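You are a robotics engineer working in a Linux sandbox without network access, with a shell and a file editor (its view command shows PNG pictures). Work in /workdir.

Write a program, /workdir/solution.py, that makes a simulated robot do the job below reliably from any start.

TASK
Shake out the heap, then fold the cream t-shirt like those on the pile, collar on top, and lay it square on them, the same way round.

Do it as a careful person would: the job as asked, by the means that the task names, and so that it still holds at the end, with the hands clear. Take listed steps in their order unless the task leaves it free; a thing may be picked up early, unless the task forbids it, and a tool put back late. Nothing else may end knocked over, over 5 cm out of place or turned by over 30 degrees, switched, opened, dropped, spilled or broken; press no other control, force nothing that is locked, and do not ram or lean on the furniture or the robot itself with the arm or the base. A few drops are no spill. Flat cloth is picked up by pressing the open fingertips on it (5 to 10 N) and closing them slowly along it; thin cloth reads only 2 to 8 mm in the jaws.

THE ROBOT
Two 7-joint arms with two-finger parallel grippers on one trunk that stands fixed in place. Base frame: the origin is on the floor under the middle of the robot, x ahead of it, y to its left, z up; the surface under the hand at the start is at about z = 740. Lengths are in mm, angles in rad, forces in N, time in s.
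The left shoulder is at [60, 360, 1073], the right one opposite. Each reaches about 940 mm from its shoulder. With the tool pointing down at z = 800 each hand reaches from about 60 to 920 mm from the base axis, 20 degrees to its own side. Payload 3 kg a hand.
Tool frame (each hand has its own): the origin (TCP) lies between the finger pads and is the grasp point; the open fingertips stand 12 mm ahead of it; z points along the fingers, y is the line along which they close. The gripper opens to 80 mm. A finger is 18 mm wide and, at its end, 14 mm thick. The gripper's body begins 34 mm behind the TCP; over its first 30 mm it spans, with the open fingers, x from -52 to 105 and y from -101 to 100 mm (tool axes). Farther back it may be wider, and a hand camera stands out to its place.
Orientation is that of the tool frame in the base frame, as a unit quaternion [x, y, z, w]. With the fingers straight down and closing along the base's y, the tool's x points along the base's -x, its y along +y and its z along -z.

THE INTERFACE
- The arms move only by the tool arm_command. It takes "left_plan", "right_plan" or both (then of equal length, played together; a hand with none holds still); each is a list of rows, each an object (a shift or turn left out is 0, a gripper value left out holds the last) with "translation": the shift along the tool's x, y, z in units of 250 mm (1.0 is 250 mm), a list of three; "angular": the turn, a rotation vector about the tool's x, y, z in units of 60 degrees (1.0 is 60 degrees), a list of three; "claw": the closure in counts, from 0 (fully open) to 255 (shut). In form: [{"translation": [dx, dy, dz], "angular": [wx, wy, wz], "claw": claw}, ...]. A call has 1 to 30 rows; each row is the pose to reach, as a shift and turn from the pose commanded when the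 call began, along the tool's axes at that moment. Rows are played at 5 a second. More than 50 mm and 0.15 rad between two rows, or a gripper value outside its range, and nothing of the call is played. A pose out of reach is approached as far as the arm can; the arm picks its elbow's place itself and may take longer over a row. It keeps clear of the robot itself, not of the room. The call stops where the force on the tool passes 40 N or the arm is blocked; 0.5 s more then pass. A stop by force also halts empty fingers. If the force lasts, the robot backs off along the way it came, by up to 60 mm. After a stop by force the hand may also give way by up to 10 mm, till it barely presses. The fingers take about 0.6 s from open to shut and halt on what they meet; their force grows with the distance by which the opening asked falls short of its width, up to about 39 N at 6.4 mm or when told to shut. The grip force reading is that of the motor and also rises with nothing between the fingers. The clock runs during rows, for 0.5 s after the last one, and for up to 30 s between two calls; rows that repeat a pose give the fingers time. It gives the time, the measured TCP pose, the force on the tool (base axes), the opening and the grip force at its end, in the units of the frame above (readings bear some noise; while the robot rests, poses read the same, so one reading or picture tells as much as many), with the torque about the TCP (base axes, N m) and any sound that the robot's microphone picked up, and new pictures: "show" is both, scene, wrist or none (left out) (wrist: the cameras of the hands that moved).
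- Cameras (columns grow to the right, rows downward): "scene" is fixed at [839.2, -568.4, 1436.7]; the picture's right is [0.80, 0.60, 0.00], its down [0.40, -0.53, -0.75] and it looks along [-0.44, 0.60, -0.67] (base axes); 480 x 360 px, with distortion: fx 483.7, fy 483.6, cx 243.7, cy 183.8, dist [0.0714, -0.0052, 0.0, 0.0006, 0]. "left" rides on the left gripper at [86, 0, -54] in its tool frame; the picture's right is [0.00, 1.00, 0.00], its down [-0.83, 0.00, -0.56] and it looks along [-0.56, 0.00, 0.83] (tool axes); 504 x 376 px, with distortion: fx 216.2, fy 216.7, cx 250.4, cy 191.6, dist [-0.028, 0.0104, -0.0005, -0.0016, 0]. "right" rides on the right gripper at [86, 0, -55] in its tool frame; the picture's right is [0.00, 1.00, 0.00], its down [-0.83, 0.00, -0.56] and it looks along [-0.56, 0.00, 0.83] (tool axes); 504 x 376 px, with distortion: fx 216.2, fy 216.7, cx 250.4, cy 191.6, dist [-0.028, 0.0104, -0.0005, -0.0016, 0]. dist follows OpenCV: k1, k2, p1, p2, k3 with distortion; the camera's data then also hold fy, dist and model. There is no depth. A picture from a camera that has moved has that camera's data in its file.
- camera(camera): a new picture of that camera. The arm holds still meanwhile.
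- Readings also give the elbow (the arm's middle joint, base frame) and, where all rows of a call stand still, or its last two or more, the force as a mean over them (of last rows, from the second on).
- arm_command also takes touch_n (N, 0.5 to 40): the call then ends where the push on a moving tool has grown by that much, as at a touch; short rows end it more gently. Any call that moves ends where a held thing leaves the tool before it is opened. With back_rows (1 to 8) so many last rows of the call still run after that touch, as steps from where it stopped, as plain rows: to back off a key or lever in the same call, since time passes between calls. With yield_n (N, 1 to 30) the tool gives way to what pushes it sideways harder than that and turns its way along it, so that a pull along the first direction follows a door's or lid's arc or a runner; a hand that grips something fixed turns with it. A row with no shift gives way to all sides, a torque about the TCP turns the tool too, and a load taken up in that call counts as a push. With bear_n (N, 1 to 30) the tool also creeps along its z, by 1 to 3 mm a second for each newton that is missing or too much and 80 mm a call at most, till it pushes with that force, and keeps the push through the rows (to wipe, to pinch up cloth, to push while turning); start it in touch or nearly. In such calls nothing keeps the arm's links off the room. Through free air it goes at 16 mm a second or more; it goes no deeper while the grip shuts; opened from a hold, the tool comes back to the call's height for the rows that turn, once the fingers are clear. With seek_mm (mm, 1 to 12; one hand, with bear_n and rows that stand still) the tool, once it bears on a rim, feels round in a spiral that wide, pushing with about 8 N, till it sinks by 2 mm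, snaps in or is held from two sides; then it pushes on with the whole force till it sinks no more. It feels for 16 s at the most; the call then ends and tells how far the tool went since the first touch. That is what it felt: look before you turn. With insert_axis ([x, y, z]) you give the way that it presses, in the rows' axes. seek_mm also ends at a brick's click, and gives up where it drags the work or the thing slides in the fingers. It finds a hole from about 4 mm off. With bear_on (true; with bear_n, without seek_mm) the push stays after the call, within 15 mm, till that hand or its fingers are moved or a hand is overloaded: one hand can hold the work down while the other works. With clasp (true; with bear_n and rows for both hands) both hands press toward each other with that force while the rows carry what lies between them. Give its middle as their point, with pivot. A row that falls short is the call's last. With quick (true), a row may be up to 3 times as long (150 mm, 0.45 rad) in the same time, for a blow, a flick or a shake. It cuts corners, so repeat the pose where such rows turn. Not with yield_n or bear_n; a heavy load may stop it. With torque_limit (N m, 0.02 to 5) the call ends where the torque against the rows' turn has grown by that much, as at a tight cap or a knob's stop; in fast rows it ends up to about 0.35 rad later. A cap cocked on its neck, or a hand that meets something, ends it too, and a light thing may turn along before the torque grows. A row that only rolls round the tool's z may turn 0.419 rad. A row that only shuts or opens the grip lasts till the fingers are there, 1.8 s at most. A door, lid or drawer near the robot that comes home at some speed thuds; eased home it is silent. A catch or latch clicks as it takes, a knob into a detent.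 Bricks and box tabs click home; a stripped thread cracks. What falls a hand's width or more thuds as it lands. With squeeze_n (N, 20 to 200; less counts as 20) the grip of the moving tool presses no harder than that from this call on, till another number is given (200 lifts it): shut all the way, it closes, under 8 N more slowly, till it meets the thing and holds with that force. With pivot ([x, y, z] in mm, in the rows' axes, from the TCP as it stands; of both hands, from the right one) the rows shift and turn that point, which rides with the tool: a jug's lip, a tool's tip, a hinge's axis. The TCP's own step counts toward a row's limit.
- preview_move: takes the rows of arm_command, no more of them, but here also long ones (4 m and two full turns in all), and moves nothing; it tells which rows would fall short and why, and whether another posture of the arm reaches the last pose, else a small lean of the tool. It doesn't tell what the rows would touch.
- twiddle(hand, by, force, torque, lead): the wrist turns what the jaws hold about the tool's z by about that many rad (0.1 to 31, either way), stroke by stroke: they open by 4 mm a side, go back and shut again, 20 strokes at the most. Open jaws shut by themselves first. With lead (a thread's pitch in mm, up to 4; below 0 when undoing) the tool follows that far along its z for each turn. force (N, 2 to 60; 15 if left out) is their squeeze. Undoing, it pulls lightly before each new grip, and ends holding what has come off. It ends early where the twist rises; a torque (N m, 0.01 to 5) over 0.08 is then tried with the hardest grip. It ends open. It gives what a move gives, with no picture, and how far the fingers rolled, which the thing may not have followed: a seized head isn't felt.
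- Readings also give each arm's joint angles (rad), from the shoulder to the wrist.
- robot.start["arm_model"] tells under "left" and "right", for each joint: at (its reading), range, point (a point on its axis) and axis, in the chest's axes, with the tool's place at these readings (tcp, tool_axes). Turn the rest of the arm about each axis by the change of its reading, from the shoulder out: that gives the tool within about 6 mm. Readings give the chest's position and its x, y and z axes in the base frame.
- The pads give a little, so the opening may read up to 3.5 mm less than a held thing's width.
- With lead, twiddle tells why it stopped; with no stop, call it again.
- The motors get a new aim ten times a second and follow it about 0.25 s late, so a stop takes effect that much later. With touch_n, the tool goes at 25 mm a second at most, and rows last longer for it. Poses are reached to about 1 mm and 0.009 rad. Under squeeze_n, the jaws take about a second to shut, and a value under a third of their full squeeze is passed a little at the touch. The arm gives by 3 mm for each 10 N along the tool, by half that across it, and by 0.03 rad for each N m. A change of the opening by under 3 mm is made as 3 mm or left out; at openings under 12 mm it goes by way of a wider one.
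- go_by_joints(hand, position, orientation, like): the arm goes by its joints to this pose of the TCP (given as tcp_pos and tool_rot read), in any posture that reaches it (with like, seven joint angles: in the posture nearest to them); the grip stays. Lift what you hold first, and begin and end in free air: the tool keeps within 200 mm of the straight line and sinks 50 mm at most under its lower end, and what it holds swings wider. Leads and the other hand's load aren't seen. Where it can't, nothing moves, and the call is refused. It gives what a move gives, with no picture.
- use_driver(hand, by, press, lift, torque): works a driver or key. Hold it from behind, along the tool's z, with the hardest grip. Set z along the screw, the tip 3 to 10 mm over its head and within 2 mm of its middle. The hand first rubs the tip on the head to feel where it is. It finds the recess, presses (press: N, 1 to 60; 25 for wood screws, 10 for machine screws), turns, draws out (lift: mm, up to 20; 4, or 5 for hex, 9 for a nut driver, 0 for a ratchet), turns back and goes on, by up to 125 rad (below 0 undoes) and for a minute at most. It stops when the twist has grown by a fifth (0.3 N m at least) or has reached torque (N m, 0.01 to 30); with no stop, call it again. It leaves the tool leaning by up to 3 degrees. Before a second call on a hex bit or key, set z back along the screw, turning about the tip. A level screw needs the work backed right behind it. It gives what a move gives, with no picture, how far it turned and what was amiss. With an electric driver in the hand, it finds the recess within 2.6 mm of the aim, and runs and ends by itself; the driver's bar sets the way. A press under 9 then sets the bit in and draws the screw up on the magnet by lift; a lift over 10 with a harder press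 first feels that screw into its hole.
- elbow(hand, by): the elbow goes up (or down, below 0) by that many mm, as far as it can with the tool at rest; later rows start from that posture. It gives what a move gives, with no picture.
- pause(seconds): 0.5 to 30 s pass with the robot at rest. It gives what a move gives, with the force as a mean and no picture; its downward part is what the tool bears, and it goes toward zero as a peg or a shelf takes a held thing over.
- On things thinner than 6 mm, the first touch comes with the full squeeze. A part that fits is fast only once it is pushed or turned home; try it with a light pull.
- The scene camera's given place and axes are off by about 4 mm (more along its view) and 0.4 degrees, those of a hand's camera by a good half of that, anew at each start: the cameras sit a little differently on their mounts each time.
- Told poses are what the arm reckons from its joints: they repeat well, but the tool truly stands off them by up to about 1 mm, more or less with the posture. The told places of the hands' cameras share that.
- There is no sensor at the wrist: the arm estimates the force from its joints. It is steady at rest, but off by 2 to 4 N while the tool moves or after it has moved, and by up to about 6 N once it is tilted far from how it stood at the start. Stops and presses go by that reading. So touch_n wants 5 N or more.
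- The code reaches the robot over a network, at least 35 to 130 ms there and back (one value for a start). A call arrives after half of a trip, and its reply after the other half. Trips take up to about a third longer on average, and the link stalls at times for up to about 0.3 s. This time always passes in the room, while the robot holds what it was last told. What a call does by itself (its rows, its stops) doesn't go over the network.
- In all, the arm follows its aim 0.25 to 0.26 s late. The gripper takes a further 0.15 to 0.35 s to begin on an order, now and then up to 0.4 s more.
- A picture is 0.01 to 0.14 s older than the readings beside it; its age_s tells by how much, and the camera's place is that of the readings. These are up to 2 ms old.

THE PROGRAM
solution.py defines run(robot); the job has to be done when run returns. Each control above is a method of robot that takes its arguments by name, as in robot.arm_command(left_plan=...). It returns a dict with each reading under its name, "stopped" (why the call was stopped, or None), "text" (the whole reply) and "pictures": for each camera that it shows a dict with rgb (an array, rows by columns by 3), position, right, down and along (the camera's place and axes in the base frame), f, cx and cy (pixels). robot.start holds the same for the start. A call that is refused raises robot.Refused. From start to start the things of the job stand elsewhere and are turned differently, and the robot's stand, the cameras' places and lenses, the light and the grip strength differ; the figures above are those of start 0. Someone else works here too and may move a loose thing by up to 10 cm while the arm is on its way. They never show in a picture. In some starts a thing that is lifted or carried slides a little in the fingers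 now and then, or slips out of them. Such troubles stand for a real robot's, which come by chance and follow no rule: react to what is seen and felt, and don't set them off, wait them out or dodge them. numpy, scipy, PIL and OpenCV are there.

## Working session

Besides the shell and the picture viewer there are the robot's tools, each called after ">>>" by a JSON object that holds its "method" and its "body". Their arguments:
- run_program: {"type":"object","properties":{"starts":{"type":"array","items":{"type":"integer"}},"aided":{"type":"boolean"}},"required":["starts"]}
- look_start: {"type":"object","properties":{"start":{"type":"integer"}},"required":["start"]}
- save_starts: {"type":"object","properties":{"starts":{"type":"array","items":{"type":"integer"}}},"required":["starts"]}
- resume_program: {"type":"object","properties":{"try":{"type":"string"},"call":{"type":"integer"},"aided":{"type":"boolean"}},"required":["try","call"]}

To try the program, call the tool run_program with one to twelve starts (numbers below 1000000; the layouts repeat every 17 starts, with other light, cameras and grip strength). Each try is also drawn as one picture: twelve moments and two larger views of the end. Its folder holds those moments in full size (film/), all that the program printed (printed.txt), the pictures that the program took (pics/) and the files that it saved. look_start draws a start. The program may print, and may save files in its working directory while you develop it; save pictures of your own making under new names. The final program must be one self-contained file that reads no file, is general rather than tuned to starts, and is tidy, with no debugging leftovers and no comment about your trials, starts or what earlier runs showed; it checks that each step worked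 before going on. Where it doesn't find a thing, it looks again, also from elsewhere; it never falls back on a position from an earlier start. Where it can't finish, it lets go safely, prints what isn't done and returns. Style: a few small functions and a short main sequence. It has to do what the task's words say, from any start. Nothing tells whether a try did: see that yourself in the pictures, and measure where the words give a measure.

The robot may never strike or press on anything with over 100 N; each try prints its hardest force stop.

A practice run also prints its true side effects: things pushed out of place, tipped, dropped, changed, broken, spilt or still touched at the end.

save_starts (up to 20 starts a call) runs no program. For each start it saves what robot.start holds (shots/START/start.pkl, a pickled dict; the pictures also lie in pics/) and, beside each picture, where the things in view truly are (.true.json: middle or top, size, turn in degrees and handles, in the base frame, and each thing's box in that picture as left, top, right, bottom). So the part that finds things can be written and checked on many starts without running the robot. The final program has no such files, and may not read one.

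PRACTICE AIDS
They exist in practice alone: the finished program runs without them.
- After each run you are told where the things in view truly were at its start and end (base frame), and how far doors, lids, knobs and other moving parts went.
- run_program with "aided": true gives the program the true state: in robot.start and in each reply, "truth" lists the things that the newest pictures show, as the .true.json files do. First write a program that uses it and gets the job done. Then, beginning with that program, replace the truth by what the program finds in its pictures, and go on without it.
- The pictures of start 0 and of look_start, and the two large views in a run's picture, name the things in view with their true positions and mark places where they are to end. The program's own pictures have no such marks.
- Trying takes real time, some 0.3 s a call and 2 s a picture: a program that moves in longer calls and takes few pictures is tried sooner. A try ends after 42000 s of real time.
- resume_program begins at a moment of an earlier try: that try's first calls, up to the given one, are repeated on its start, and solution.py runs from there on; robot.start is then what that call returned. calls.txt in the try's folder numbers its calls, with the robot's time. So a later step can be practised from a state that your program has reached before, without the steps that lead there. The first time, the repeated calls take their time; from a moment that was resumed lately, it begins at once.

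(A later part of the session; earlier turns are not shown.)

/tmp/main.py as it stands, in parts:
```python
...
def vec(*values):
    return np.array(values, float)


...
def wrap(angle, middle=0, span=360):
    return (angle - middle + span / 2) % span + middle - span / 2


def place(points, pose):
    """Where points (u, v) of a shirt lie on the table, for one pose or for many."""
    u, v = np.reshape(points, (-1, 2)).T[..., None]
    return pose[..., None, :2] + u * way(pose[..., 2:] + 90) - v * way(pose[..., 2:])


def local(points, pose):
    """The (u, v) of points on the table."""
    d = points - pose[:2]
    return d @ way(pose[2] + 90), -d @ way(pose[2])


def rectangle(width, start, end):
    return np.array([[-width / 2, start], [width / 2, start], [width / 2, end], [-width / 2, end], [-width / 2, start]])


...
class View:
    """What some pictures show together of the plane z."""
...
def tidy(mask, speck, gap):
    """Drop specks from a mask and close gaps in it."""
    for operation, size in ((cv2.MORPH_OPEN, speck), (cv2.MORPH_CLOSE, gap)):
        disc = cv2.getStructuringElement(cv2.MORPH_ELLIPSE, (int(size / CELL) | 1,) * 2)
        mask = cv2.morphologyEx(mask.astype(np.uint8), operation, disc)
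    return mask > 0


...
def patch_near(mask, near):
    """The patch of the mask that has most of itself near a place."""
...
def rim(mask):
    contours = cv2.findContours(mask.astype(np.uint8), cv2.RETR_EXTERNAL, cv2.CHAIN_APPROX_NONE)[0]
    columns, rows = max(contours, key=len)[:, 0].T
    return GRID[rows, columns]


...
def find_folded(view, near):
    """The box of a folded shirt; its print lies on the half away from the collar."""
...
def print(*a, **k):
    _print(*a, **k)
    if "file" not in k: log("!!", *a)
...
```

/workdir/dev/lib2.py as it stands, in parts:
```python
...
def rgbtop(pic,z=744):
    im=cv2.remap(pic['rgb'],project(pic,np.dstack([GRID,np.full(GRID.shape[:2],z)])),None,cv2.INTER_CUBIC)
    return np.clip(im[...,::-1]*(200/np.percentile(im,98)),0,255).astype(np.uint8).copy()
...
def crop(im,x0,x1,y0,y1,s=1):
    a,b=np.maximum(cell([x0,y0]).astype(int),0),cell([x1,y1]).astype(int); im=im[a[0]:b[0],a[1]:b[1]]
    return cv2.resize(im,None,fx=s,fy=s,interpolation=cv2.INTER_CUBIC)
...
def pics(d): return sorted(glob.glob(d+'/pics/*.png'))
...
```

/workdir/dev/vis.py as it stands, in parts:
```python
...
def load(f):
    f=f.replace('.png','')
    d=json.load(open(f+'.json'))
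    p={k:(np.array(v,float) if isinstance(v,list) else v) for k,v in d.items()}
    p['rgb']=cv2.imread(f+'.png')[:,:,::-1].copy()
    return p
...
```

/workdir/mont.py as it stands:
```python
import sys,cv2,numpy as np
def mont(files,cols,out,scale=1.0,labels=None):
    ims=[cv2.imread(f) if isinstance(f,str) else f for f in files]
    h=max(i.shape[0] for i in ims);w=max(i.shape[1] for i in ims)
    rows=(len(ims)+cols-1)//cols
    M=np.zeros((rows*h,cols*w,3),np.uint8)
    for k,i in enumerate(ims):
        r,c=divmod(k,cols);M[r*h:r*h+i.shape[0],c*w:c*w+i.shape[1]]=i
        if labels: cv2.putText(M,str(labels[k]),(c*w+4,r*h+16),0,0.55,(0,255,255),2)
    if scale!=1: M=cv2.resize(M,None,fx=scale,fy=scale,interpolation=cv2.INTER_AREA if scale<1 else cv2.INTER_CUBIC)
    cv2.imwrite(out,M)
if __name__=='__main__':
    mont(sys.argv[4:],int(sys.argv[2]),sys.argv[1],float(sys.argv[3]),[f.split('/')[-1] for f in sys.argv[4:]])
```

```bash
cd /workdir && cat src/5_steps.py
```

```text
# ---------------------------------------------------------------- looking at the table

def survey(arms):
    """Find the table's front edge, the pile, the heap, and where the other things begin."""
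    for aside in (0, 60, -60):
        pics = arms.pictures({"left": (vec(370, 330 + aside, 1150), tool(0, 8, 180)),
                              "right": (vec(440, -300 + aside, 1150), tool(0, 10, 180))})
        front, view = find_front_edge(pics), View(pics)
        things = patches(view.footprint & (GRID[..., 0] > front + 10) & (GRID[..., 0] < front + 600), 600)
        is_cloth = [np.median(view.yellow[t]) < 0.16 and np.median(view.light[t]) > 0.1 and area(t) > 12000 for t in things]
        shirts = sorted((t for t, cloth in zip(things, is_cloth) if cloth), key=lambda t: np.sum(t & view.leaves))
        if len(shirts) == 2:
            heap, pile = (GRID[t].mean(0) for t in shirts)
            starts = [GRID[t][:, 1].min() for t, cloth in zip(things, is_cloth) if not cloth]
            return Table(front, min([y for y in starts if y > heap[1] + 100] + [700]), look_at_pile(arms, pile)[0], heap)
    raise Setback("the heap and the pile were not found")


def look_at_pile(arms, near, loaded=False):
    """The pose, width and length of the pile's top, with or without the shirt, seen from straight above.

    The outline of the bare pile misses the thin rim of its collar, so its middle lies a little further that way.
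    """
    for _ in range(3):
        idle = {"left": parked("left", near)} if norm(arms.position("left")[:2] - near) < 380 else {}
        view = View(arms.pictures({"right": (at(near + [20, 0], 1080), tool(0, 20, 180))}, **idle), PILE_TOP + 20 * loaded)
        pose, width, length = find_folded(view, near)
        if norm(pose[:2] - near) < 60:
            break
        near = pose[:2]
    return np.r_[place([0, 0 if loaded else -6], pose)[0], pose[2]], width, length


def locate_pile(arms, table, expected):
    """Note the pile's pose as it is seen, or as expected where loose cloth blurs its outline."""
    pose, width, length = look_at_pile(arms, expected[:2], table.loaded)
    table.pile = pose if width < PILE_WIDTH + 45 and length < PILE_LENGTH + 35 else expected


def look_at_shirt(arms, table):
    """The view of the shirt from both sides and the patch that it covers. If it is not on the table, it is on the pile."""
    for height in (1080, 1160):
        spots = vec(np.clip(table.shirt[0] - 20, 470, 560), table.shirt[1]) + [[0, 190], [0, -190]]
        view = View(arms.pictures({h: (at(p, height), tool(heading(table.shirt - p))) for h, p in zip(HANDS, spots)}))
        cloth, expected = view.cloth & table.free(), table.shirt
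        table.loaded = not patches(cloth, LEAST_CLOTH)
        table.shirt = table.middle() if table.loaded else GRID[patch_near(cloth, expected)].mean(0)
        if norm(table.shirt - expected) < 130 and not table.loaded:
            break
    return view, patch_near(cloth, table.shirt)


def parked(hand, work):
    """A place and attitude that keep an idle hand out of the other's way."""
    return vec(450, SIDE[hand] * max(300, SIDE[hand] * work[1] + 330), 1120), tool(-45 * SIDE[hand])


# ---------------------------------------------------------------- shaking out

TRAIL = -85


def take_tips(arms, **tips):
    """Close the fingers round ends of the shirt, each given as its place and the heading into the cloth."""
    yaws = {h: inward if reach(h, tip) < 795 else heading(ARM_BASE[h][:2] - tip) for h, (tip, inward) in tips.items()}
    arms.pinch({h: (at(tips[h][0], TABLE), tool(yaws[h])) for h in tips}, 52, {h: 4 * way(yaws[h]) for h in tips}, press=None)
    arms.tighten(tips)


def put_down(arms, table, hand):
    """Draw the shirt onto the free table with one hand, from right to left."""
    end = vec(560, min(max(table.pile[1] + 400, 0), table.left - 220, 200))
    start = arms.position(hand)
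    arms.go({hand: (at(start, max(start[2], 1000)),), OTHER[hand]: parked(OTHER[hand], max(start, end, key=lambda p: -SIDE[hand] * p[1]))},
            {hand: (at(end - [0, 200], max(start[2] - 100, 1000)), tool(-90 * SIDE[hand]))}, {hand: (at(end, 778),)})
    arms.release([hand])
    table.loaded = False
    table.expect(end - [0, 150], end - [0, 400])


def shake_by_tip(arms, table, twist):
    """The left hand lifts the shirt by one end and shakes it; the end that trails last goes to the right hand."""
    spot = vec(550, min(max(30, table.pile[1] + 260), table.left - 320))

    def hang(back, z, lean):
        return at(spot - back * way(TRAIL), z), tool(twist, lean, -45)

    arms.go(arms.shifted(["left"], [0, 0, 200]), {"left": hang(30, 1400, 45), "right": parked("right", spot)})
    arms.shake(["left"], [0, 0, -110], 2)
    arms.go({"left": hang(30, 1250, 35)}, {"left": hang(230, 1070, 25)}, step=35)
    view = View(arms.pictures({"right": (at(spot + 150 * way(TRAIL), 1040), tool(TRAIL + 180))}))
    mask = patch_near(view.cloth & table.free() & (norm(GRID - spot) < 220), spot)
    take_tips(arms, right=table.find_grip(mask, lambda points: 3 * table.cramped(points) - 2 * points @ way(TRAIL)))


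def lay_stretched(arms, table):
    """Stretch the shirt between the hands, shake it and draw it onto the table; if it is held by the hem, spread it."""
    plan = plan_stretch(table)

    def held(half, v, z, splay):
        return facing(place(pair(half, v), plan), z, splay)

    arms.go(arms.shifted([h for h in HANDS if arms.position(h)[2] < 900], [0, 0, 150]), held(min(arms.span() / 2, 205), 280, 1175, 20))
    arms.go(held(260, 280, 1175, 20), touch_n=8)
    half = arms.span() / 2
    if half < HALF_BODY:
        return spread(arms, table, HEM_GRIP, 0, slack=12)
    arms.shake(HANDS, at(70 * way(plan[2]), 0), 1)
    arms.go(held(half, 400, 1175, 15), held(half, 385, 1125, 15), held(half - 5, 80, 835, 12), held(half - 20, 0, 775, 10))
    arms.release(HANDS)
    shirt, *ends = place([[0, 150], [half, 0], [90, 400]], plan)
    table.expect(shirt, ends[1 - table.openings % 2], ends)


def open_up(arms, table, lie):
    """Take the shirt by an end, shake it and lay it down stretched between two ends."""
    if lie.best_end() is not None:
        table.expect(table.shirt, lie.best_end())
    tip = table.find_grip(lie.footprint, table.tip_cost)
    hand = "left" if reach("left", tip[0]) < 868 else "right"
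    arms.go({OTHER[hand]: parked(OTHER[hand], tip[0])})
    table.missed.append(tip[0])
    take_tips(arms, **{hand: tip})
    table.missed.clear()
    if hand == "right":
        put_down(arms, table, hand)
        table.expect(table.shirt, table.shirt + [0, 240])
    else:
        table.openings += 1
        shake_by_tip(arms, table, (-10, -86, -170)[table.openings % 3])
        lay_stretched(arms, table)


def two_ends(table, lie):
    """Grips for both hands on the cuffs, or else on two corners of the stretched shirt, if there are any within reach."""
    if lie.shows_sleeve:
        ends, slack = lie.cuffs(), 90
    elif table.ends and not lie.shows_hem and area(lie.mask) > 60000:
        ends, slack = table.ends, 330
    else:
        return None
    tips = [table.find_grip(lie.footprint, lambda points: norm(points - end)) for end in ends]
    places = np.array([tip for tip, _ in tips])
    if norm(places - ends).max() < slack and norm(places[0] - places[1]) > 210 and table.within_reach(places):
        return dict(zip(HANDS, tips))


def hem_edge(mask, pose, side):
    """A point on the hem's edge, a finger's width from its corner."""
    out = way(pose[2] + 180)
    for u in range(160, 100, -5):
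        aim = place([u * side, SHIRT_LENGTH], pose)[0]
        edge = edge_from(mask, aim - 55 * out, out)
        if norm(edge - aim) < 32 and sample(distance(mask), edge[None] - 31 * out)[0] < -17:
            return edge
    raise Setback("a corner of the hem is not where it should be")


def spread(arms, table, grip, free_end, slack=-2):
    """Shake the shirt, held across this far from its collar, and lay it out from its free end, the collar away from the robot."""
    half = arms.span() / 2 - slack
    plan, length, sign = plan_flat(table), abs(grip - free_end), np.sign(grip - free_end)
    onward = -sign * way(plan[2])

    def held(run, height, splay=20, lean=0):
        return facing(place(pair(half, free_end + sign * run), plan), TABLE + height, splay, -lean * onward)

    arms.go(arms.shifted(HANDS, [0, 0, 120]), held(300, length + 57), held(160, length + 82))
    arms.shake(HANDS, at(70 * onward, 0), 2)
    arms.go(held(-4, length + 42), held(16, length - 8), held(length - 40, 50, 10, 3), held(length, 32, 6, 5), step=42)
    arms.release(HANDS)
    shirt, *ends = place([[0, SHIRT_LENGTH / 2], *pair(HALF_BODY, SHIRT_LENGTH)], plan)
    table.expect(shirt, ends[0], ends)


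def spread_by_hem(arms, table, lie):
    pose, ahead = lie.by_hem, way(lie.by_hem[2])
    arms.pinch({h: (at(hem_edge(lie.mask, pose, SIDE[h]) + 8 * ahead, TABLE), tool(pose[2] - 90 * SIDE[h])) for h in HANDS},
               40, dict.fromkeys(HANDS, 17 * ahead))
    spread(arms, table, HEM_GRIP, 0)


def spread_by_shoulders(arms, table, lie):
    pose, ahead = lie.by_shoulders, way(lie.by_shoulders[2])
    grips = [edge_from(lie.mask, p, ahead) - 24 * ahead for p in place(pair(150, 150), pose)]
    arms.pinch({h: (at(p, TABLE), tool(pose[2])) for h, p in zip(HANDS, grips)},
               44, {h: 15 * way(pose[2] - 90 * SIDE[h]) for h in HANDS})
    spread(arms, table, SHOULDER_GRIP, SHIRT_LENGTH + 6)


def shake_out(arms, table, afresh):
    """Shake, stretch and spread the shirt until it lies smooth, front up and collar away; tells how it lies then."""
    spreads = stretches = 0
    while arms.has_time():
        lie = Lie(*look_at_shirt(arms, table))
        if lie.is_smooth(0.4 * spreads) and not afresh:
            return lie
        may_face_up = lie.face > 0 or not (spreads or lie.shows_shoulders)
        promising = lie.shows_hem and may_face_up and spreads < 4 and not afresh
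        tips = two_ends(table, lie) if stretches < 3 and not table.missed and not afresh else None
        by_hem = promising and table.within_reach(place(pair(156, HEM_GRIP), lie.by_hem))
        by_shoulders = promising and lie.shows_shoulders and table.within_reach(place(pair(150, SHOULDER_GRIP), lie.by_shoulders))
        if by_shoulders and (spreads % 2 or not by_hem):
            spread_by_shoulders(arms, table, lie)
        elif by_hem:
            spread_by_hem(arms, table, lie)
        elif tips:
            take_tips(arms, **tips)
            lay_stretched(arms, table)
        else:
            open_up(arms, table, lie)
        spreads, stretches, afresh = spreads + 1 if promising else 0, stretches + 1 if tips else 0, False
    raise Setback("the shirt does not lie smooth")


# ---------------------------------------------------------------- folding

# The fold line's way: how far inward from its last place, its height, its skew and the hands' lean.
DRAPE = [(21, 410, 8, 0), (26, 375, 8, 0), (186, 210, 8, 0), (216, 190, 8, 0),
         (142, 172, 5.5, 15), (53, 81, 2, 15), (5, 38, 0, 15), (-3, 30, 0, 15)]


def fold_sides(arms, table, lie, fold, plan):
    """Lift the shirt by one fold line and drape it to and fro, so that both sides end up under the middle."""
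    (side, order), mask, pose = fold, lie.mask, lie.by_shoulders
    shoulder, hem = place(FOLD_LINE * [side, 1] + [[0, 100], [0, -100]], pose)
    ahead = way(pose[2])
    ends = np.array([edge_from(mask, shoulder, ahead) - 22 * ahead, edge_from(mask, hem, -ahead) + 20 * ahead])[::order]
    arms.pinch(facing(ends, TABLE), 44)
    half = norm(ends[0] - ends[1]) / 2 + 3

    def held(base, inset, height, skew=0, lean=0):
        line = place(fold_grip(*fold, inset), base).mean(0) + np.outer([order, -order], half * way(base[2] - side * skew))
        return facing(line, TABLE + height, 0, lean * way(base[2] - 90 * side))

    arms.go(held(pose, 30, 120), held(pose, 60, 260), held(pose, 50, 410), held(plan, *DRAPE[0]), rest=2)
    arms.go(*(held(plan, *point) for point in DRAPE[1:]), step=35)
    arms.release(HANDS)
    table.shirt = place([0, SHIRT_LENGTH / 2], plan)[0]


def check_strip(arms, table, guess):
    """The pose of the middle of the shirt with its sides folded under, and its edges there."""
    mask = look_at_shirt(arms, table)[1]
    pose, width, length = find_box(mask, guess[2])
    edges = np.array([edge_from(mask, pose[:2], way(pose[2] + 90 * SIDE[h])) for h in HANDS])
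    table.expect(table.shirt, place([100, 250], pose)[0])
    is_even = abs(norm(edges[0] - edges[1]) - STRIP_WIDTH) < 20 and width < STRIP_WIDTH + 26 and area(mask) > 0.87 * width * length
    if not is_even or abs(length - SHIRT_LENGTH) > 22:
        raise Setback("the sides are not folded under neatly")
    return pose, edges


def lay_on_pile(arms, table, strip, edges):
    """Lift the strip across its middle, which folds it in half, and draw it onto the pile."""
    grips = edges - np.outer([20, -20], way(strip[2] + 90))
    for opening in (60, 66, 72):
        arms.pinch(facing(grips, TABLE, 4), opening, press=opening / 12 + 4)
        if opening == 72 or all(arms.reading[h + "_width"] > 5.4 for h in HANDS):
            break
        arms.release(HANDS)
    half = norm(grips[0] - grips[1]) / 2 + 2

    def held(v, height, lean=0):
        return facing(place(pair(half, v), table.pile), PILE_TOP + height, 15, lean * way(table.pile[2]))

    arms.go(facing(grips, 860, 8), facing(grips, PILE_TOP + 285, 15), held(-135, 285), rest=2)
    table.loaded = True
    arms.go(held(-135, 235), held(81, 52, 10), held(99, 36, 15), step=35)
    arms.set_jaws(HANDS, 32, 32)
    arms.go(held(99, 64, 15), held(40, 150), step=28)


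def check_stack(arms, table):
    """Check that the folded shirt covers the pile squarely and the right way round."""
    pose, width, length = look_at_pile(arms, table.pile[:2], loaded=True)
    size_error = abs(vec(width - PILE_WIDTH, length - PILE_LENGTH))
    edge_error = np.abs(local(pose[:2], table.pile)) + size_error / 2
    if edge_error.max() > 23 or size_error.max() > 25 or abs(wrap(pose[2] - table.pile[2])) > 8:
        raise Setback("the shirt does not lie square on the pile")


def take_off(arms, table):
    """Draw a shirt that lies badly on the pile back onto the table."""
    table.loaded = False
    arms.go({"left": parked("left", table.pile)})
    arms.pinch({"right": (at(place([30, 40], table.pile)[0], PILE_TOP + 30), tool(table.pile[2] + 90))}, 60)
    put_down(arms, table, "right")
    locate_pile(arms, table, table.pile)


def slide_pile(arms, table, target):
    """Push the pile along the table with the backs of the open fingers; leaning keeps the hand off a shirt on top."""
    side, lean = 90 * np.sign(wrap(heading(target - table.pile[:2]) - table.pile[2])), 25 * table.loaded

    def beside(share, gap, z):
        pose = pushed(table.pile, target, share)
        push = pose[2] + side
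        p = pose[:2] - way(push) * (117 + lean / 7 + gap)
        return {"right": (at(p, z), tool(push + (180 if side < 0 else 0), lean, push), OPEN)}

    low = TABLE + 16.5
    if table.pile_home is None:
        table.pile_home = table.pile
    try:
        arms.go({**beside(0, 45, 930), "left": parked("left", beside(0, 45, 0)["right"][0] + [0, 80, 0])}, beside(0, 35, 800))
        arms.go(beside(0, 35, low), step=12)
        arms.go(*(beside(share, 0, low) for share in np.linspace(0, 1, 7)), step=14, turn=0.06, pushing=True)
        arms.go(beside(1, 35, low + 12), beside(1, 60, 930), pushing=True)
    except Setback as setback:
        print("Setback:", setback)
        arms.go(arms.shifted(["right"], [0, 0, 150]))
    locate_pile(arms, table, pushed(table.pile, target))


def return_pile(arms, table):
    """Push the pile back if it has been slid away; tells whether it is in its place."""
    for _ in range(3):
        if table.pile_home is None or astray(table.pile, table.pile_home) < 0.7:
            return True
        slide_pile(arms, table, plan_return(table))
    return astray(table.pile, table.pile_home) < 1


# ---------------------------------------------------------------- the job

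def fold_and_stack(arms, table, afresh):
    return_pile(arms, table)
    if table.loaded:
        take_off(arms, table)
    lie = shake_out(arms, table, afresh)
    fold, plan, work = plan_fold(table, lie.by_shoulders)
    fold_sides(arms, table, lie, fold, plan)
    strip = check_strip(arms, table, plan)
    locate_pile(arms, table, table.pile)
    for _ in range(2):
        if overreach(table.pile) > max(overreach(work), 0) + 20:
            slide_pile(arms, table, work[:2])
            strip = check_strip(arms, table, plan)
    lay_on_pile(arms, table, *strip)
    check_stack(arms, table)
    return True


def let_go(arms):
    """Open the hands and lift them clear; a shirt that hangs from them is first laid on the free table by the farther hand."""
    for hand in sorted(HANDS, key=lambda h: -arms.position(h)[0]):
        if arms.holds(hand) and arms.position(hand)[2] > 850:
            arms.release([OTHER[hand]])
            put_down(arms, arms.table, hand)
    arms.release(HANDS)


def attempt(step, arms, *details):
    """The result of a step, or None after a setback, with the hands emptied."""
    try:
        return step(arms, *details)
    except Setback as setback:
        print("Setback:", setback)
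    for _ in range(2):
        try:
            return let_go(arms)
        except Setback as setback:
            print("Setback:", setback)


def run(robot):
    arms = Arms(robot)
    table = arms.table = attempt(survey, arms) or attempt(survey, arms)
    if not table:
        return print("Not done: the heap and the pile were not found, so nothing was touched.")
    done = any(attempt(fold_and_stack, arms, table, tries % 3 == 2) for tries in range(15) if arms.has_time(200 * table.loaded))
    if not attempt(return_pile, arms, table):
        print("Not done: the pile is not back in its place.")
    print("The shirt lies folded on the pile." if done else "Not done: the shirt does not lie neatly folded on the pile.")
```

>>> {"method": "run_program", "body": {"starts": [322,323,324,325,326,327,328,329,330,331,332,333], "aided": false}}

```text
start 322: the program ran to its end; ended at 239 s after 105 calls; force stops 0; side effects: none; picture: runs/049_start322/film.png
truly, at the start (base frame, mm): cream t-shirt middle [524.0, -61.0, 773.0], its own corners (two of the hem, then the upper outer ends) [[492.0, -102.0, 775.0], [486.0, -77.0, 741.0], [537.0, -23.0, 741.0], [531.0, -181.0, 751.0]], the middle of its top edge [586.0, -77.0, 742.0], 18% lying open; folded cream t-shirt middle [498.0, -436.0, 771.0], turned -104.0 degrees; folded cream t-shirt middle [508.0, -438.0, 750.0], turned -107.0 degrees; small green olive panel middle [424.0, 357.0, 800.0], turned -90.0 degrees; small blue lily panel middle [494.0, 385.0, 800.0], turned -90.0 degrees; small red jug panel middle [564.0, 413.0, 800.0], turned -90.0 degrees
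truly, at the end (base frame, mm): cream t-shirt middle [490.0, -426.0, 795.0], its own corners (two of the hem, then the upper outer ends) [[600.0, -423.0, 783.0], [569.0, -519.0, 788.0], [536.0, -427.0, 791.0], [528.0, -491.0, 805.0]], the middle of its top edge [606.0, -456.0, 782.0], 28% lying open; folded cream t-shirt middle [491.0, -431.0, 771.0], turned -106.0 degrees; small green olive panel middle [424.0, 357.0, 800.0], turned -90.0 degrees; folded cream t-shirt middle [499.0, -436.0, 750.0], turned -110.0 degrees; small blue lily panel middle [494.0, 385.0, 800.0], turned -90.0 degrees; brass finial nut middle [334.0, 360.0, 754.0], turned 90.0 degrees
The shirt lies folded on the pile.

start 323: the program ran to its end; ended at 323 s after 140 calls; force stops 0; side effects: none; picture: runs/049_start323/film.png
truly, at the start (base frame, mm): cream t-shirt middle [598.0, -162.0, 773.0], its own corners (two of the hem, then the upper outer ends) [[569.0, -204.0, 775.0], [561.0, -180.0, 741.0], [608.0, -122.0, 741.0], [614.0, -281.0, 751.0]], the middle of its top edge [661.0, -173.0, 742.0], 17% lying open; small green olive panel middle [524.0, 257.0, 800.0], turned -90.0 degrees; folded cream t-shirt middle [543.0, -515.0, 771.0], turned -81.0 degrees; folded cream t-shirt middle [555.0, -504.0, 750.0], turned -84.0 degrees; small blue lily panel middle [594.0, 285.0, 800.0], turned -90.0 degrees; brass finial nut middle [434.0, 260.0, 754.0], turned 90.0 degrees; small red jug panel middle [664.0, 313.0, 800.0], turned -90.0 degrees; brass finial nut middle [434.0, 325.0, 754.0], turned 90.0 degrees
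truly, at the end (base frame, mm): cream t-shirt middle [542.0, -500.0, 795.0], its own corners (two of the hem, then the upper outer ends) [[645.0, -438.0, 787.0], [660.0, -543.0, 788.0], [580.0, -491.0, 786.0], [603.0, -514.0, 805.0]], the middle of its top edge [663.0, -487.0, 784.0], 28% lying open; folded cream t-shirt middle [536.0, -505.0, 771.0], turned -83.0 degrees; folded cream t-shirt middle [550.0, -503.0, 750.0], turned -86.0 degrees; small green olive panel middle [524.0, 257.0, 800.0], turned -90.0 degrees; small blue lily panel middle [594.0, 285.0, 800.0], turned -90.0 degrees; brass finial nut middle [434.0, 325.0, 754.0], turned 90.0 degrees; brass finial nut middle [434.0, 260.0, 754.0], turned 90.0 degrees; small red jug panel middle [664.0, 313.0, 800.0], turned -90.0 degrees; gilt cornice middle [469.0, 540.0, 748.0], turned -90.0 degrees
The shirt lies folded on the pile.

start 324: the program ran to its end; ended at 179 s after 78 calls; force stops 0; side effects: none; picture: runs/049_start324/film.png
truly, at the start (base frame, mm): cream t-shirt middle [592.0, -62.0, 773.0], its own corners (two of the hem, then the upper outer ends) [[581.0, -112.0, 775.0], [565.0, -93.0, 741.0], [587.0, -21.0, 741.0], [651.0, -166.0, 751.0]], the middle of its top edge [654.0, -49.0, 742.0], 18% lying open; folded cream t-shirt middle [478.0, -438.0, 771.0], turned -108.0 degrees; folded cream t-shirt middle [487.0, -437.0, 750.0], turned -111.0 degrees; small green olive panel middle [424.0, 357.0, 800.0], turned -90.0 degrees; small blue lily panel middle [494.0, 385.0, 800.0], turned -90.0 degrees; small red jug panel middle [564.0, 413.0, 800.0], turned -90.0 degrees; brass finial nut middle [334.0, 360.0, 754.0], turned 90.0 degrees
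truly, at the end (base frame, mm): cream t-shirt middle [473.0, -433.0, 796.0], its own corners (two of the hem, then the upper outer ends) [[567.0, -435.0, 797.0], [564.0, -516.0, 787.0], [519.0, -430.0, 798.0], [525.0, -473.0, 808.0]], the middle of its top edge [584.0, -467.0, 781.0], 27% lying open; folded cream t-shirt middle [471.0, -431.0, 771.0], turned -107.0 degrees; small green olive panel middle [424.0, 357.0, 800.0], turned -90.0 degrees; folded cream t-shirt middle [479.0, -437.0, 750.0], turned -110.0 degrees; small blue lily panel middle [494.0, 385.0, 800.0], turned -90.0 degrees; small red jug panel middle [564.0, 413.0, 800.0], turned -90.0 degrees; brass finial nut middle [334.0, 360.0, 754.0], turned 90.0 degrees; brass finial nut middle [334.0, 425.0, 754.0], turned 90.0 degrees
The shirt lies folded on the pile.

start 325: the program ran to its end; ended at 154 s after 65 calls; force stops 0; side effects: none; picture: runs/049_start325/film.png
truly, at the start (base frame, mm): cream t-shirt middle [604.0, 213.0, 773.0], its own corners (two of the hem, then the upper outer ends) [[599.0, 162.0, 775.0], [580.0, 179.0, 741.0], [594.0, 253.0, 741.0], [675.0, 117.0, 751.0]], the middle of its top edge [664.0, 234.0, 742.0], 17% lying open; small green olive panel middle [474.0, 657.0, 800.0], turned -90.0 degrees; folded cream t-shirt middle [531.0, -205.0, 771.0], turned -100.0 degrees; small blue lily panel middle [544.0, 685.0, 800.0], turned -90.0 degrees; folded cream t-shirt middle [540.0, -210.0, 750.0], turned -102.0 degrees; brass finial nut middle [384.0, 660.0, 754.0], turned 90.0 degrees; small red jug panel middle [614.0, 713.0, 800.0], turned -90.0 degrees; brass finial nut middle [384.0, 725.0, 754.0], turned 90.0 degrees
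truly, at the end (base frame, mm): cream t-shirt middle [522.0, -205.0, 796.0], its own corners (two of the hem, then the upper outer ends) [[637.0, -188.0, 785.0], [613.0, -298.0, 788.0], [568.0, -190.0, 811.0], [571.0, -212.0, 788.0]], the middle of its top edge [638.0, -206.0, 785.0], 28% lying open; folded cream t-shirt middle [531.0, -205.0, 771.0], turned -100.0 degrees; folded cream t-shirt middle [540.0, -210.0, 750.0], turned -102.0 degrees
The shirt lies folded on the pile.

start 326: the program ran to its end; ended at 475 s after 216 calls; force stops 0; side effects: none; picture: runs/049_start326/film.png
truly, at the start (base frame, mm): cream t-shirt middle [589.0, -283.0, 773.0], its own corners (two of the hem, then the upper outer ends) [[555.0, -322.0, 775.0], [550.0, -297.0, 741.0], [604.0, -245.0, 741.0], [590.0, -403.0, 751.0]], the middle of its top edge [649.0, -301.0, 742.0], 17% lying open; small green olive panel middle [474.0, 207.0, 800.0], turned -90.0 degrees; small blue lily panel middle [544.0, 235.0, 800.0], turned -90.0 degrees; small red jug panel middle [614.0, 263.0, 800.0], turned -90.0 degrees; folded cream t-shirt middle [481.0, -605.0, 771.0], turned -97.0 degrees; brass finial nut middle [384.0, 210.0, 754.0], turned 90.0 degrees; folded cream t-shirt middle [491.0, -608.0, 750.0], turned -99.0 degrees; brass finial nut middle [384.0, 275.0, 754.0], turned 90.0 degrees
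truly, at the end (base frame, mm): cream t-shirt middle [471.0, -599.0, 794.0], its own corners (two of the hem, then the upper outer ends) [[601.0, -577.0, 788.0], [569.0, -697.0, 790.0], [488.0, -588.0, 786.0], [519.0, -643.0, 793.0]], the middle of its top edge [587.0, -634.0, 789.0], 29% lying open; folded cream t-shirt middle [484.0, -598.0, 771.0], turned -102.0 degrees; folded cream t-shirt middle [491.0, -609.0, 750.0], turned -104.0 degrees; brass finial nut middle [384.0, 210.0, 754.0], turned 90.0 degrees
The shirt lies folded on the pile.

start 327: the program ran to its end; ended at 150 s after 63 calls; force stops 0; side effects: none; picture: runs/049_start327/film.png
truly, at the start (base frame, mm): cream t-shirt middle [568.0, 241.0, 773.0], its own corners (two of the hem, then the upper outer ends) [[548.0, 193.0, 775.0], [535.0, 215.0, 741.0], [569.0, 281.0, 741.0], [608.0, 127.0, 751.0]], the middle of its top edge [631.0, 243.0, 742.0], 17% lying open; folded cream t-shirt middle [580.0, -184.0, 771.0], turned -93.0 degrees; small green olive panel middle [424.0, 657.0, 800.0], turned -90.0 degrees; folded cream t-shirt middle [589.0, -184.0, 750.0], turned -95.0 degrees; small blue lily panel middle [494.0, 685.0, 800.0], turned -90.0 degrees; small red jug panel middle [564.0, 713.0, 800.0], turned -90.0 degrees
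truly, at the end (base frame, mm): cream t-shirt middle [583.0, -188.0, 794.0], its own corners (two of the hem, then the upper outer ends) [[684.0, -150.0, 792.0], [692.0, -236.0, 789.0], [639.0, -153.0, 804.0], [637.0, -186.0, 790.0]], the middle of its top edge [706.0, -190.0, 779.0], 29% lying open; folded cream t-shirt middle [580.0, -184.0, 771.0], turned -93.0 degrees; folded cream t-shirt middle [589.0, -184.0, 750.0], turned -95.0 degrees
The shirt lies folded on the pile.

start 328: the program ran to its end; ended at 190 s after 78 calls; force stops 0; side effects: none; picture: runs/049_start328/film.png
truly, at the start (base frame, mm): cream t-shirt middle [598.0, -161.0, 773.0], its own corners (two of the hem, then the upper outer ends) [[583.0, -211.0, 775.0], [568.0, -191.0, 741.0], [595.0, -121.0, 741.0], [650.0, -269.0, 751.0]], the middle of its top edge [660.0, -152.0, 742.0], 18% lying open; small red jug panel middle [614.0, 363.0, 800.0], turned -90.0 degrees; small blue lily panel middle [544.0, 335.0, 800.0], turned -90.0 degrees; small green olive panel middle [474.0, 307.0, 800.0], turned -90.0 degrees; folded cream t-shirt middle [647.0, -552.0, 771.0], turned -120.0 degrees; folded cream t-shirt middle [657.0, -549.0, 750.0], turned -123.0 degrees; brass finial nut middle [384.0, 310.0, 754.0], turned 90.0 degrees
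truly, at the end (base frame, mm): cream t-shirt middle [651.0, -548.0, 795.0], its own corners (two of the hem, then the upper outer ends) [[770.0, -565.0, 790.0], [713.0, -654.0, 791.0], [682.0, -598.0, 787.0], [690.0, -608.0, 804.0]], the middle of its top edge [754.0, -612.0, 785.0], 28% lying open; folded cream t-shirt middle [648.0, -546.0, 771.0], turned -121.0 degrees; small green olive panel middle [474.0, 307.0, 800.0], turned -90.0 degrees; folded cream t-shirt middle [653.0, -550.0, 750.0], turned -124.0 degrees; small blue lily panel middle [544.0, 335.0, 800.0], turned -90.0 degrees; small red jug panel middle [614.0, 363.0, 800.0], turned -90.0 degrees; brass finial nut middle [384.0, 310.0, 754.0], turned 90.0 degrees; brass finial nut middle [384.0, 375.0, 754.0], turned 90.0 degrees
The shirt lies folded on the pile.

start 329: the program ran to its end; ended at 151 s after 64 calls; force stops 0; side effects: none; picture: runs/049_start329/film.png
truly, at the start (base frame, mm): cream t-shirt middle [572.0, 191.0, 773.0], its own corners (two of the hem, then the upper outer ends) [[547.0, 146.0, 775.0], [537.0, 169.0, 741.0], [578.0, 231.0, 741.0], [600.0, 74.0, 751.0]], the middle of its top edge [635.0, 186.0, 742.0], 17% lying open; folded cream t-shirt middle [548.0, -174.0, 771.0], turned -98.0 degrees; small green olive panel middle [474.0, 657.0, 800.0], turned -90.0 degrees; folded cream t-shirt middle [557.0, -179.0, 750.0], turned -100.0 degrees; small blue lily panel middle [544.0, 685.0, 800.0], turned -90.0 degrees; brass finial nut middle [384.0, 660.0, 754.0], turned 90.0 degrees; small red jug panel middle [614.0, 713.0, 800.0], turned -90.0 degrees; brass finial nut middle [384.0, 725.0, 754.0], turned 90.0 degrees
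truly, at the end (base frame, mm): cream t-shirt middle [550.0, -182.0, 796.0], its own corners (two of the hem, then the upper outer ends) [[661.0, -156.0, 788.0], [632.0, -280.0, 787.0], [637.0, -203.0, 800.0], [600.0, -192.0, 786.0]], the middle of its top edge [669.0, -189.0, 784.0], 29% lying open; folded cream t-shirt middle [548.0, -174.0, 771.0], turned -98.0 degrees; folded cream t-shirt middle [557.0, -179.0, 750.0], turned -100.0 degrees
The shirt lies folded on the pile.

start 330: the program ran to its end; ended at 191 s after 79 calls; force stops 0; side effects: none; picture: runs/049_start330/film.png
truly, at the start (base frame, mm): cream t-shirt middle [585.0, 279.0, 773.0], its own corners (two of the hem, then the upper outer ends) [[545.0, 246.0, 775.0], [544.0, 271.0, 741.0], [605.0, 314.0, 741.0], [567.0, 160.0, 751.0]], the middle of its top edge [642.0, 251.0, 742.0], 18% lying open; folded cream t-shirt middle [482.0, -125.0, 771.0], turned -111.0 degrees; folded cream t-shirt middle [492.0, -123.0, 750.0], turned -114.0 degrees; small green olive panel middle [424.0, 707.0, 800.0], turned -90.0 degrees; brass finial nut middle [334.0, 710.0, 754.0], turned 90.0 degrees; small blue lily panel middle [494.0, 735.0, 800.0], turned -90.0 degrees
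truly, at the end (base frame, mm): cream t-shirt middle [483.0, -122.0, 797.0], its own corners (two of the hem, then the upper outer ends) [[603.0, -124.0, 787.0], [555.0, -229.0, 788.0], [551.0, -93.0, 815.0], [524.0, -152.0, 790.0]], the middle of its top edge [598.0, -165.0, 784.0], 27% lying open; folded cream t-shirt middle [482.0, -125.0, 771.0], turned -111.0 degrees; folded cream t-shirt middle [492.0, -123.0, 750.0], turned -114.0 degrees
The shirt lies folded on the pile.

start 331: the program ran to its end; ended at 325 s after 140 calls; force stops 0; side effects: none; picture: runs/049_start331/film.png
truly, at the start (base frame, mm): cream t-shirt middle [591.0, -298.0, 773.0], its own corners (two of the hem, then the upper outer ends) [[575.0, -347.0, 775.0], [561.0, -327.0, 741.0], [589.0, -257.0, 741.0], [640.0, -407.0, 751.0]], the middle of its top edge [654.0, -291.0, 742.0], 17% lying open; small green olive panel middle [524.0, 157.0, 800.0], turned -90.0 degrees; folded cream t-shirt middle [623.0, -598.0, 771.0], turned -58.0 degrees; folded cream t-shirt middle [628.0, -589.0, 750.0], turned -61.0 degrees; brass finial nut middle [434.0, 160.0, 754.0], turned 90.0 degrees; small blue lily panel middle [594.0, 185.0, 800.0], turned -90.0 degrees; brass finial nut middle [434.0, 225.0, 754.0], turned 90.0 degrees
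truly, at the end (base frame, mm): cream t-shirt middle [619.0, -591.0, 795.0], its own corners (two of the hem, then the upper outer ends) [[700.0, -500.0, 790.0], [748.0, -603.0, 786.0], [667.0, -570.0, 793.0], [687.0, -583.0, 795.0]], the middle of its top edge [729.0, -538.0, 786.0], 29% lying open; folded cream t-shirt middle [620.0, -592.0, 771.0], turned -63.0 degrees; folded cream t-shirt middle [630.0, -591.0, 750.0], turned -65.0 degrees; small green olive panel middle [524.0, 157.0, 800.0], turned -90.0 degrees; small blue lily panel middle [594.0, 185.0, 800.0], turned -90.0 degrees; brass finial nut middle [434.0, 225.0, 754.0], turned 90.0 degrees; small red jug panel middle [664.0, 213.0, 800.0], turned -90.0 degrees; brass finial nut middle [434.0, 160.0, 754.0], turned 90.0 degrees; gilt cornice middle [469.0, 440.0, 748.0], turned -90.0 degrees; green marble plinth middle [569.0, 440.0, 823.0], turned -90.0 degrees; gilt gable middle [399.0, 500.0, 767.0], turned -90.0 degrees
The shirt lies folded on the pile.

start 332: the program ran to its end; ended at 143 s after 62 calls; force stops 0; side effects: none; picture: runs/049_start332/film.png
truly, at the start (base frame, mm): cream t-shirt middle [507.0, 130.0, 773.0], its own corners (two of the hem, then the upper outer ends) [[482.0, 85.0, 775.0], [472.0, 108.0, 741.0], [514.0, 170.0, 741.0], [533.0, 13.0, 751.0]], the middle of its top edge [570.0, 124.0, 742.0], 18% lying open; folded cream t-shirt middle [498.0, -287.0, 771.0], turned -71.0 degrees; folded cream t-shirt middle [506.0, -275.0, 750.0], turned -73.0 degrees; small blue lily panel middle [494.0, 635.0, 800.0], turned -90.0 degrees; small green olive panel middle [424.0, 607.0, 800.0], turned -90.0 degrees; small red jug panel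 middle [564.0, 663.0, 800.0], turned -90.0 degrees
truly, at the end (base frame, mm): cream t-shirt middle [496.0, -287.0, 795.0], its own corners (two of the hem, then the upper outer ends) [[586.0, -208.0, 789.0], [620.0, -318.0, 786.0], [542.0, -236.0, 802.0], [551.0, -296.0, 792.0]], the middle of its top edge [611.0, -247.0, 782.0], 29% lying open; folded cream t-shirt middle [498.0, -287.0, 771.0], turned -71.0 degrees; folded cream t-shirt middle [506.0, -275.0, 750.0], turned -73.0 degrees; small green olive panel middle [424.0, 607.0, 800.0], turned -90.0 degrees
The shirt lies folded on the pile.

start 333: the program ran to its end; ended at 181 s after 76 calls; force stops 0; side effects: none; picture: runs/049_start333/film.png
truly, at the start (base frame, mm): cream t-shirt middle [544.0, 329.0, 773.0], its own corners (two of the hem, then the upper outer ends) [[525.0, 281.0, 775.0], [512.0, 302.0, 741.0], [544.0, 370.0, 741.0], [586.0, 217.0, 751.0]], the middle of its top edge [607.0, 333.0, 742.0], 18% lying open; folded cream t-shirt middle [598.0, -57.0, 771.0], turned -69.0 degrees; folded cream t-shirt middle [606.0, -46.0, 750.0], turned -71.0 degrees; small green olive panel middle [424.0, 707.0, 800.0], turned -90.0 degrees; small blue lily panel middle [494.0, 735.0, 800.0], turned -90.0 degrees; brass finial nut middle [334.0, 710.0, 754.0], turned 90.0 degrees; small red jug panel middle [564.0, 763.0, 800.0], turned -90.0 degrees; brass finial nut middle [334.0, 775.0, 754.0], turned 90.0 degrees
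truly, at the end (base frame, mm): cream t-shirt middle [592.0, -56.0, 797.0], its own corners (two of the hem, then the upper outer ends) [[674.0, 2.0, 793.0], [724.0, -74.0, 790.0], [649.0, -30.0, 809.0], [647.0, -47.0, 786.0]], the middle of its top edge [702.0, -19.0, 783.0], 27% lying open; folded cream t-shirt middle [598.0, -57.0, 771.0], turned -69.0 degrees; folded cream t-shirt middle [606.0, -46.0, 750.0], turned -71.0 degrees
The shirt lies folded on the pile.
```

```bash
cd /workdir && cat dev/lib2.py dev/packets.py && ls runs/049_start322 runs/049_start322/pics | head -60 && for s in $(seq 322 333); do echo "== $s"; cat runs/049_start$s/printed.txt; done
```

```text
import sys,time,os,glob,json; sys.path.insert(0,'/workdir/dev'); sys.path.insert(0,'/workdir')
from vis import load, grid as gridlines
from mont import mont
for _f in sorted(glob.glob('/workdir/src/[0-9]_*.py')): exec(compile(open(_f).read(),_f,'exec'))
def cell(p): return np.moveaxis((np.asarray(p,float)[...,:2]-GRID[0,0])/CELL,-1,0)
def rgbtop(pic,z=744):
    im=cv2.remap(pic['rgb'],project(pic,np.dstack([GRID,np.full(GRID.shape[:2],z)])),None,cv2.INTER_CUBIC)
    return np.clip(im[...,::-1]*(200/np.percentile(im,98)),0,255).astype(np.uint8).copy()
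def dots(im,P,col,r=1):
    for p in np.reshape(P,(-1,2)): cv2.circle(im,tuple(int(round(v)) for v in cell(p)[::-1]),r,col,-1)
def crop(im,x0,x1,y0,y1,s=1):
    a,b=np.maximum(cell([x0,y0]).astype(int),0),cell([x1,y1]).astype(int); im=im[a[0]:b[0],a[1]:b[1]]
    return cv2.resize(im,None,fx=s,fy=s,interpolation=cv2.INTER_CUBIC)
GP={0:(524,257),1:(424,357),2:(474,657),3:(474,207),4:(424,657),5:(474,307),6:(474,657),7:(424,707),8:(524,157),9:(424,607),10:(424,707),11:(424,557),12:(424,357),13:(424,557),14:(424,557),15:(424,657),16:(424,357)}
PILE={0:(543,-515,-81),1:(477,-438,-108),2:(531,-206,-100),3:(481,-605,-97),4:(580,-185,-93),5:(647,-552,-120),6:(548,-174,-98),7:(482,-125,-111),8:(623,-598,-58),9:(498,-287,-71),10:(598,-57,-69),11:(592,-210,-74),12:(491,-555,-112),13:(419,-190,-108),14:(544,-327,-78),15:(552,-162,-105),16:(498,-436,-104)}
PILE={k:vec(v[0],v[1],v[2]+90) for k,v in PILE.items()}
CUFF={0:(614,-280),1:(651,-167),2:(675,116),3:(590,-403),4:(608,127),5:(650,-269),6:(600,74),7:(567,160),8:(640,-407),9:(533,13),10:(586,217),11:(558,-58),12:(607,-252),13:(588,25),14:(607,-1),15:(604,137),16:(531,-181)}
def pics(d): return sorted(glob.glob(d+'/pics/*.png'))
import re,ast
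def shots(d):
    """(call, camera, file, truth, label of the move before) for each picture of a run"""
    F=[f for f in pics(d) if not os.path.basename(f).startswith('000')]; out=[]; last=''; hist=[]
    for l in open(d+'/log.txt'):
        w=l.split()
        if len(w)>2 and w[1]=='pic':
            m=re.search(r'\[\[.*?\], [\d.]+\]',l); f=F[len(out)]; assert w[2] in f,(l,f)
            out.append(dict(call=int(w[0]),cam=w[2],file=f,truth=np.array(ast.literal_eval(m.group(0))[:5]) if m else None,hist=hist[-6:]))
        elif len(w)>2 and w[1].startswith('[') and w[0].isdigit() and 'unwind' not in w[2]: hist=hist+[w[2]]
    return out
def looks(d):
    S=shots(d); return [(a,b) for a,b in zip(S,S[1:]) if a['cam']=='left' and b['cam']=='right' and b['call']==a['call']+1]
def both(a,b,z=744):
    A,B=load(a['file']),load(b['file']); ia,ib=rgbtop(A,z),rgbtop(B,z); sa,sb=top_view(A,z)[1],top_view(B,z)[1]
    wa=sa/(1+(norm(GRID-A['position'][:2])/200)**8); wb=sb/(1+(norm(GRID-B['position'][:2])/200)**8)
    return ((ia*wa[...,None]+ib*wb[...,None])/(wa+wb+1e-12)[...,None]).astype(np.uint8),A,B
def mark(im,T):
    if T is not None:
        for k,p in enumerate(T): cv2.putText(im,'0123N'[k],tuple(int(v) for v in cell(p)[::-1]+[-4,4]),0,0.45,(0,0,255),1)
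import sys
exec(open('/workdir/dev/lib2.py').read())
run=sys.argv[1]; ims=[];labs=[]
for n in sys.argv[2:]:
    d=f'runs/{run}_start{n}'; S=shots(d)
    k=[i for i,s in enumerate(S) if s['hist'] and s['hist'][-1].startswith('check_stack')]
    if not k: continue
    top=S[k[0]]; P=load(top['file']); im=rgbtop(P,795); c=np.array(P['position'][:2])+[70,0]
    l=[l for l in open(d+'/log.txt') if l.startswith(f"{top['call']} pic")][0]
    o=np.array(ast.literal_eval(re.search(r"'outline', (\[\[.*?\]\])",l).group(1))); m=re.search(r"\(\[([-\d.]+), ([-\d.]+), 7[67]\d.0\], ([-\d.]+)\)",l); pile=np.array(list(map(float,m.groups())))
    c=pile[:2]; x0,y0=c-170; im=crop(im,x0,x0+340,y0,y0+340,2.2)
    f=lambda p:tuple(int(v) for v in ((np.array(p[:2])-[x0,y0])*1.1)[::-1])
    cv2.polylines(im,[np.array([f(p) for p in place(rectangle(215,-122,122),pile)])],True,(0,255,0),1)
    cv2.polylines(im,[np.array([f(p) for p in o])],True,(255,0,0),1)
    for j,p in enumerate(top['truth']): cv2.putText(im,'0123N'[j],f(p),0,0.45,(0,0,255),1)
    row=[im]+[np.clip(cv2.imread(S[i]['file'])[60:310,85:420]*1.3,0,255).astype(np.uint8) for i in k[1:3]]
    for r in row: ims.append(cv2.resize(r,(374,374) if r is im else (374,280))); labs.append(str(n))
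ims=[np.vstack([i,np.zeros((374-len(i),374,3),np.uint8)]) for i in ims]
mont(ims,6,'/tmp/a.png',1,labs)
runs/049_start322:
calls.txt
film
film.png
pics
printed.txt
solution.py

runs/049_start322/pics:
000_left.json
000_left.png
000_right.json
000_right.png
000_scene.json
000_scene.png
002_left.json
002_left.png
003_right.json
003_right.png
005_right.json
005_right.png
008_left.json
008_left.png
009_right.json
009_right.png
021_right.json
021_right.png
037_left.json
037_left.png
038_right.json
038_right.png
053_left.json
053_left.png
054_right.json
054_right.png
072_left.json
072_left.png
073_right.json
073_right.png
087_left.json
087_left.png
088_right.json
088_right.png
100_left.json
100_left.png
101_right.json
101_right.png
103_right.json
103_right.png
111_right.json
111_right.png
113_left.json
113_left.png
114_right.json
114_right.png
125_right.json
125_right.png
132_right.json
132_right.png
== 322
The shirt lies folded on the pile.
== 323
The shirt lies folded on the pile.
== 324
The shirt lies folded on the pile.
== 325
The shirt lies folded on the pile.
== 326
The shirt lies folded on the pile.
== 327
The shirt lies folded on the pile.
== 328
The shirt lies folded on the pile.
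== 329
The shirt lies folded on the pile.
== 330
The shirt lies folded on the pile.
== 331
The shirt lies folded on the pile.
== 332
The shirt lies folded on the pile.
== 333
The shirt lies folded on the pile.
```

```bash
cd /workdir && cat > dev/measure49.py <<'EOF'
exec(open('/workdir/dev/lib2.py').read())
END={322:(491,-431,-106),323:(536,-505,-83),324:(471,-431,-107),325:(531,-205,-100),326:(484,-598,-102),327:(580,-184,-93),328:(648,-546,-121),329:(548,-174,-98),330:(482,-125,-111),331:(620,-592,-63),332:(498,-287,-71),333:(598,-57,-69)}
SH={322:(490,-426),323:(542,-500),324:(473,-433),325:(522,-205),326:(471,-599),327:(583,-188),328:(651,-548),329:(550,-182),330:(483,-122),331:(619,-591),332:(496,-287),333:(592,-56)}
NECK={322:(606,-456),323:(663,-487),324:(584,-467),325:(638,-206),326:(587,-634),327:(706,-190),328:(754,-612),329:(669,-189),330:(598,-165),331:(729,-538),332:(611,-247),333:(702,-19)}
ims=[];labs=[]
for n,(x,y,t) in END.items():
    pile=vec(x,y,t+90)
    f=[f for f in pics(f'runs/049_start{n}') if 'right' in f][-1]
    P=load(f); view=View([P],801)
    pose,w,l=find_folded(view,pile[:2])
    mask=patch_near(tidy(patch_near(view.cloth,pile[:2]),12,0),pile[:2])
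    u,v=local(rim(mask),pile)
    print(n,'size %.0f x %.0f'%(w,l),'turn %.1f'%wrap(pose[2]-pile[2]),'seen middle (u,v) %.0f %.0f'%local(pose[:2],pile),
      '| true middle %.0f %.0f'%local(vec(*SH[n]),pile),'| neck %.0f %.0f'%local(vec(*NECK[n]),pile),
      '| outline beyond pile edges: left %.0f right %.0f collar %.0f near %.0f'%(u.max()-107.5,-u.min()-107.5,-v.min()-122,v.max()-122))
    im=rgbtop(P,801); x0,y0=pile[:2]-180; im=crop(im,x0,x0+360,y0,y0+360,2.2)
    g=lambda p:tuple(int(v) for v in ((np.array(p[:2])-[x0,y0])*1.1)[::-1])
    cv2.polylines(im,[np.array([g(p) for p in place(rectangle(215,-122,122),pile)])],True,(0,200,0),1)
    ims.append(cv2.resize(im,(396,396))[::-1,::-1].copy()); labs.append(str(n))
mont(ims,4,'/tmp/a.png',1,labs)
EOF
python dev/measure49.py
```

```text
322 size 219 x 236 turn -2.4 seen middle (u,v) 5 3 | true middle 5 2 | neck 8 -117 | outline beyond pile edges: left 5 right 0 collar -3 near 1
323 size 223 x 239 turn 1.1 seen middle (u,v) 8 -10 | true middle 4 -7 | neck 2 -128 | outline beyond pile edges: left 13 right -5 collar 13 near -13
324 size 216 x 232 turn -1.8 seen middle (u,v) -3 -8 | true middle -1 -2 | neck -1 -119 | outline beyond pile edges: left -4 right 6 collar 4 near -12
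325 size 222 x 225 turn 0.5 seen middle (u,v) 2 11 | true middle -2 9 | neck 18 -106 | outline beyond pile edges: left 6 right 1 collar -18 near 2
326 size 229 x 229 turn -2.0 seen middle (u,v) -5 11 | true middle -4 13 | neck -14 -108 | outline beyond pile edges: left -0 right 15 collar -10 near 3
327 size 220 x 236 turn 3.0 seen middle (u,v) -6 -6 | true middle -4 -3 | neck 1 -126 | outline beyond pile edges: left 1 right 5 collar 9 near -8
328 size 229 x 240 turn -3.1 seen middle (u,v) 4 -8 | true middle -0 -4 | neck -2 -125 | outline beyond pile edges: left 6 right 8 collar 13 near -8
329 size 223 x 243 turn -0.7 seen middle (u,v) -10 -4 | true middle -8 -3 | neck 2 -122 | outline beyond pile edges: left -6 right 14 collar 8 near -5
330 size 209 x 243 turn -5.0 seen middle (u,v) 7 -7 | true middle 3 0 | neck 4 -123 | outline beyond pile edges: left 1 right -4 collar 14 near -6
331 size 234 x 246 turn -0.4 seen middle (u,v) -2 -8 | true middle 1 0 | neck -1 -122 | outline beyond pile edges: left 8 right 13 collar 14 near -6
332 size 236 x 240 turn -2.0 seen middle (u,v) -5 4 | true middle 1 2 | neck 1 -120 | outline beyond pile edges: left 3 right 19 collar -2 near 4
333 size 217 x 235 turn 0.6 seen middle (u,v) -0 8 | true middle 3 5 | neck -2 -111 | outline beyond pile edges: left 1 right 0 collar -10 near 3
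```

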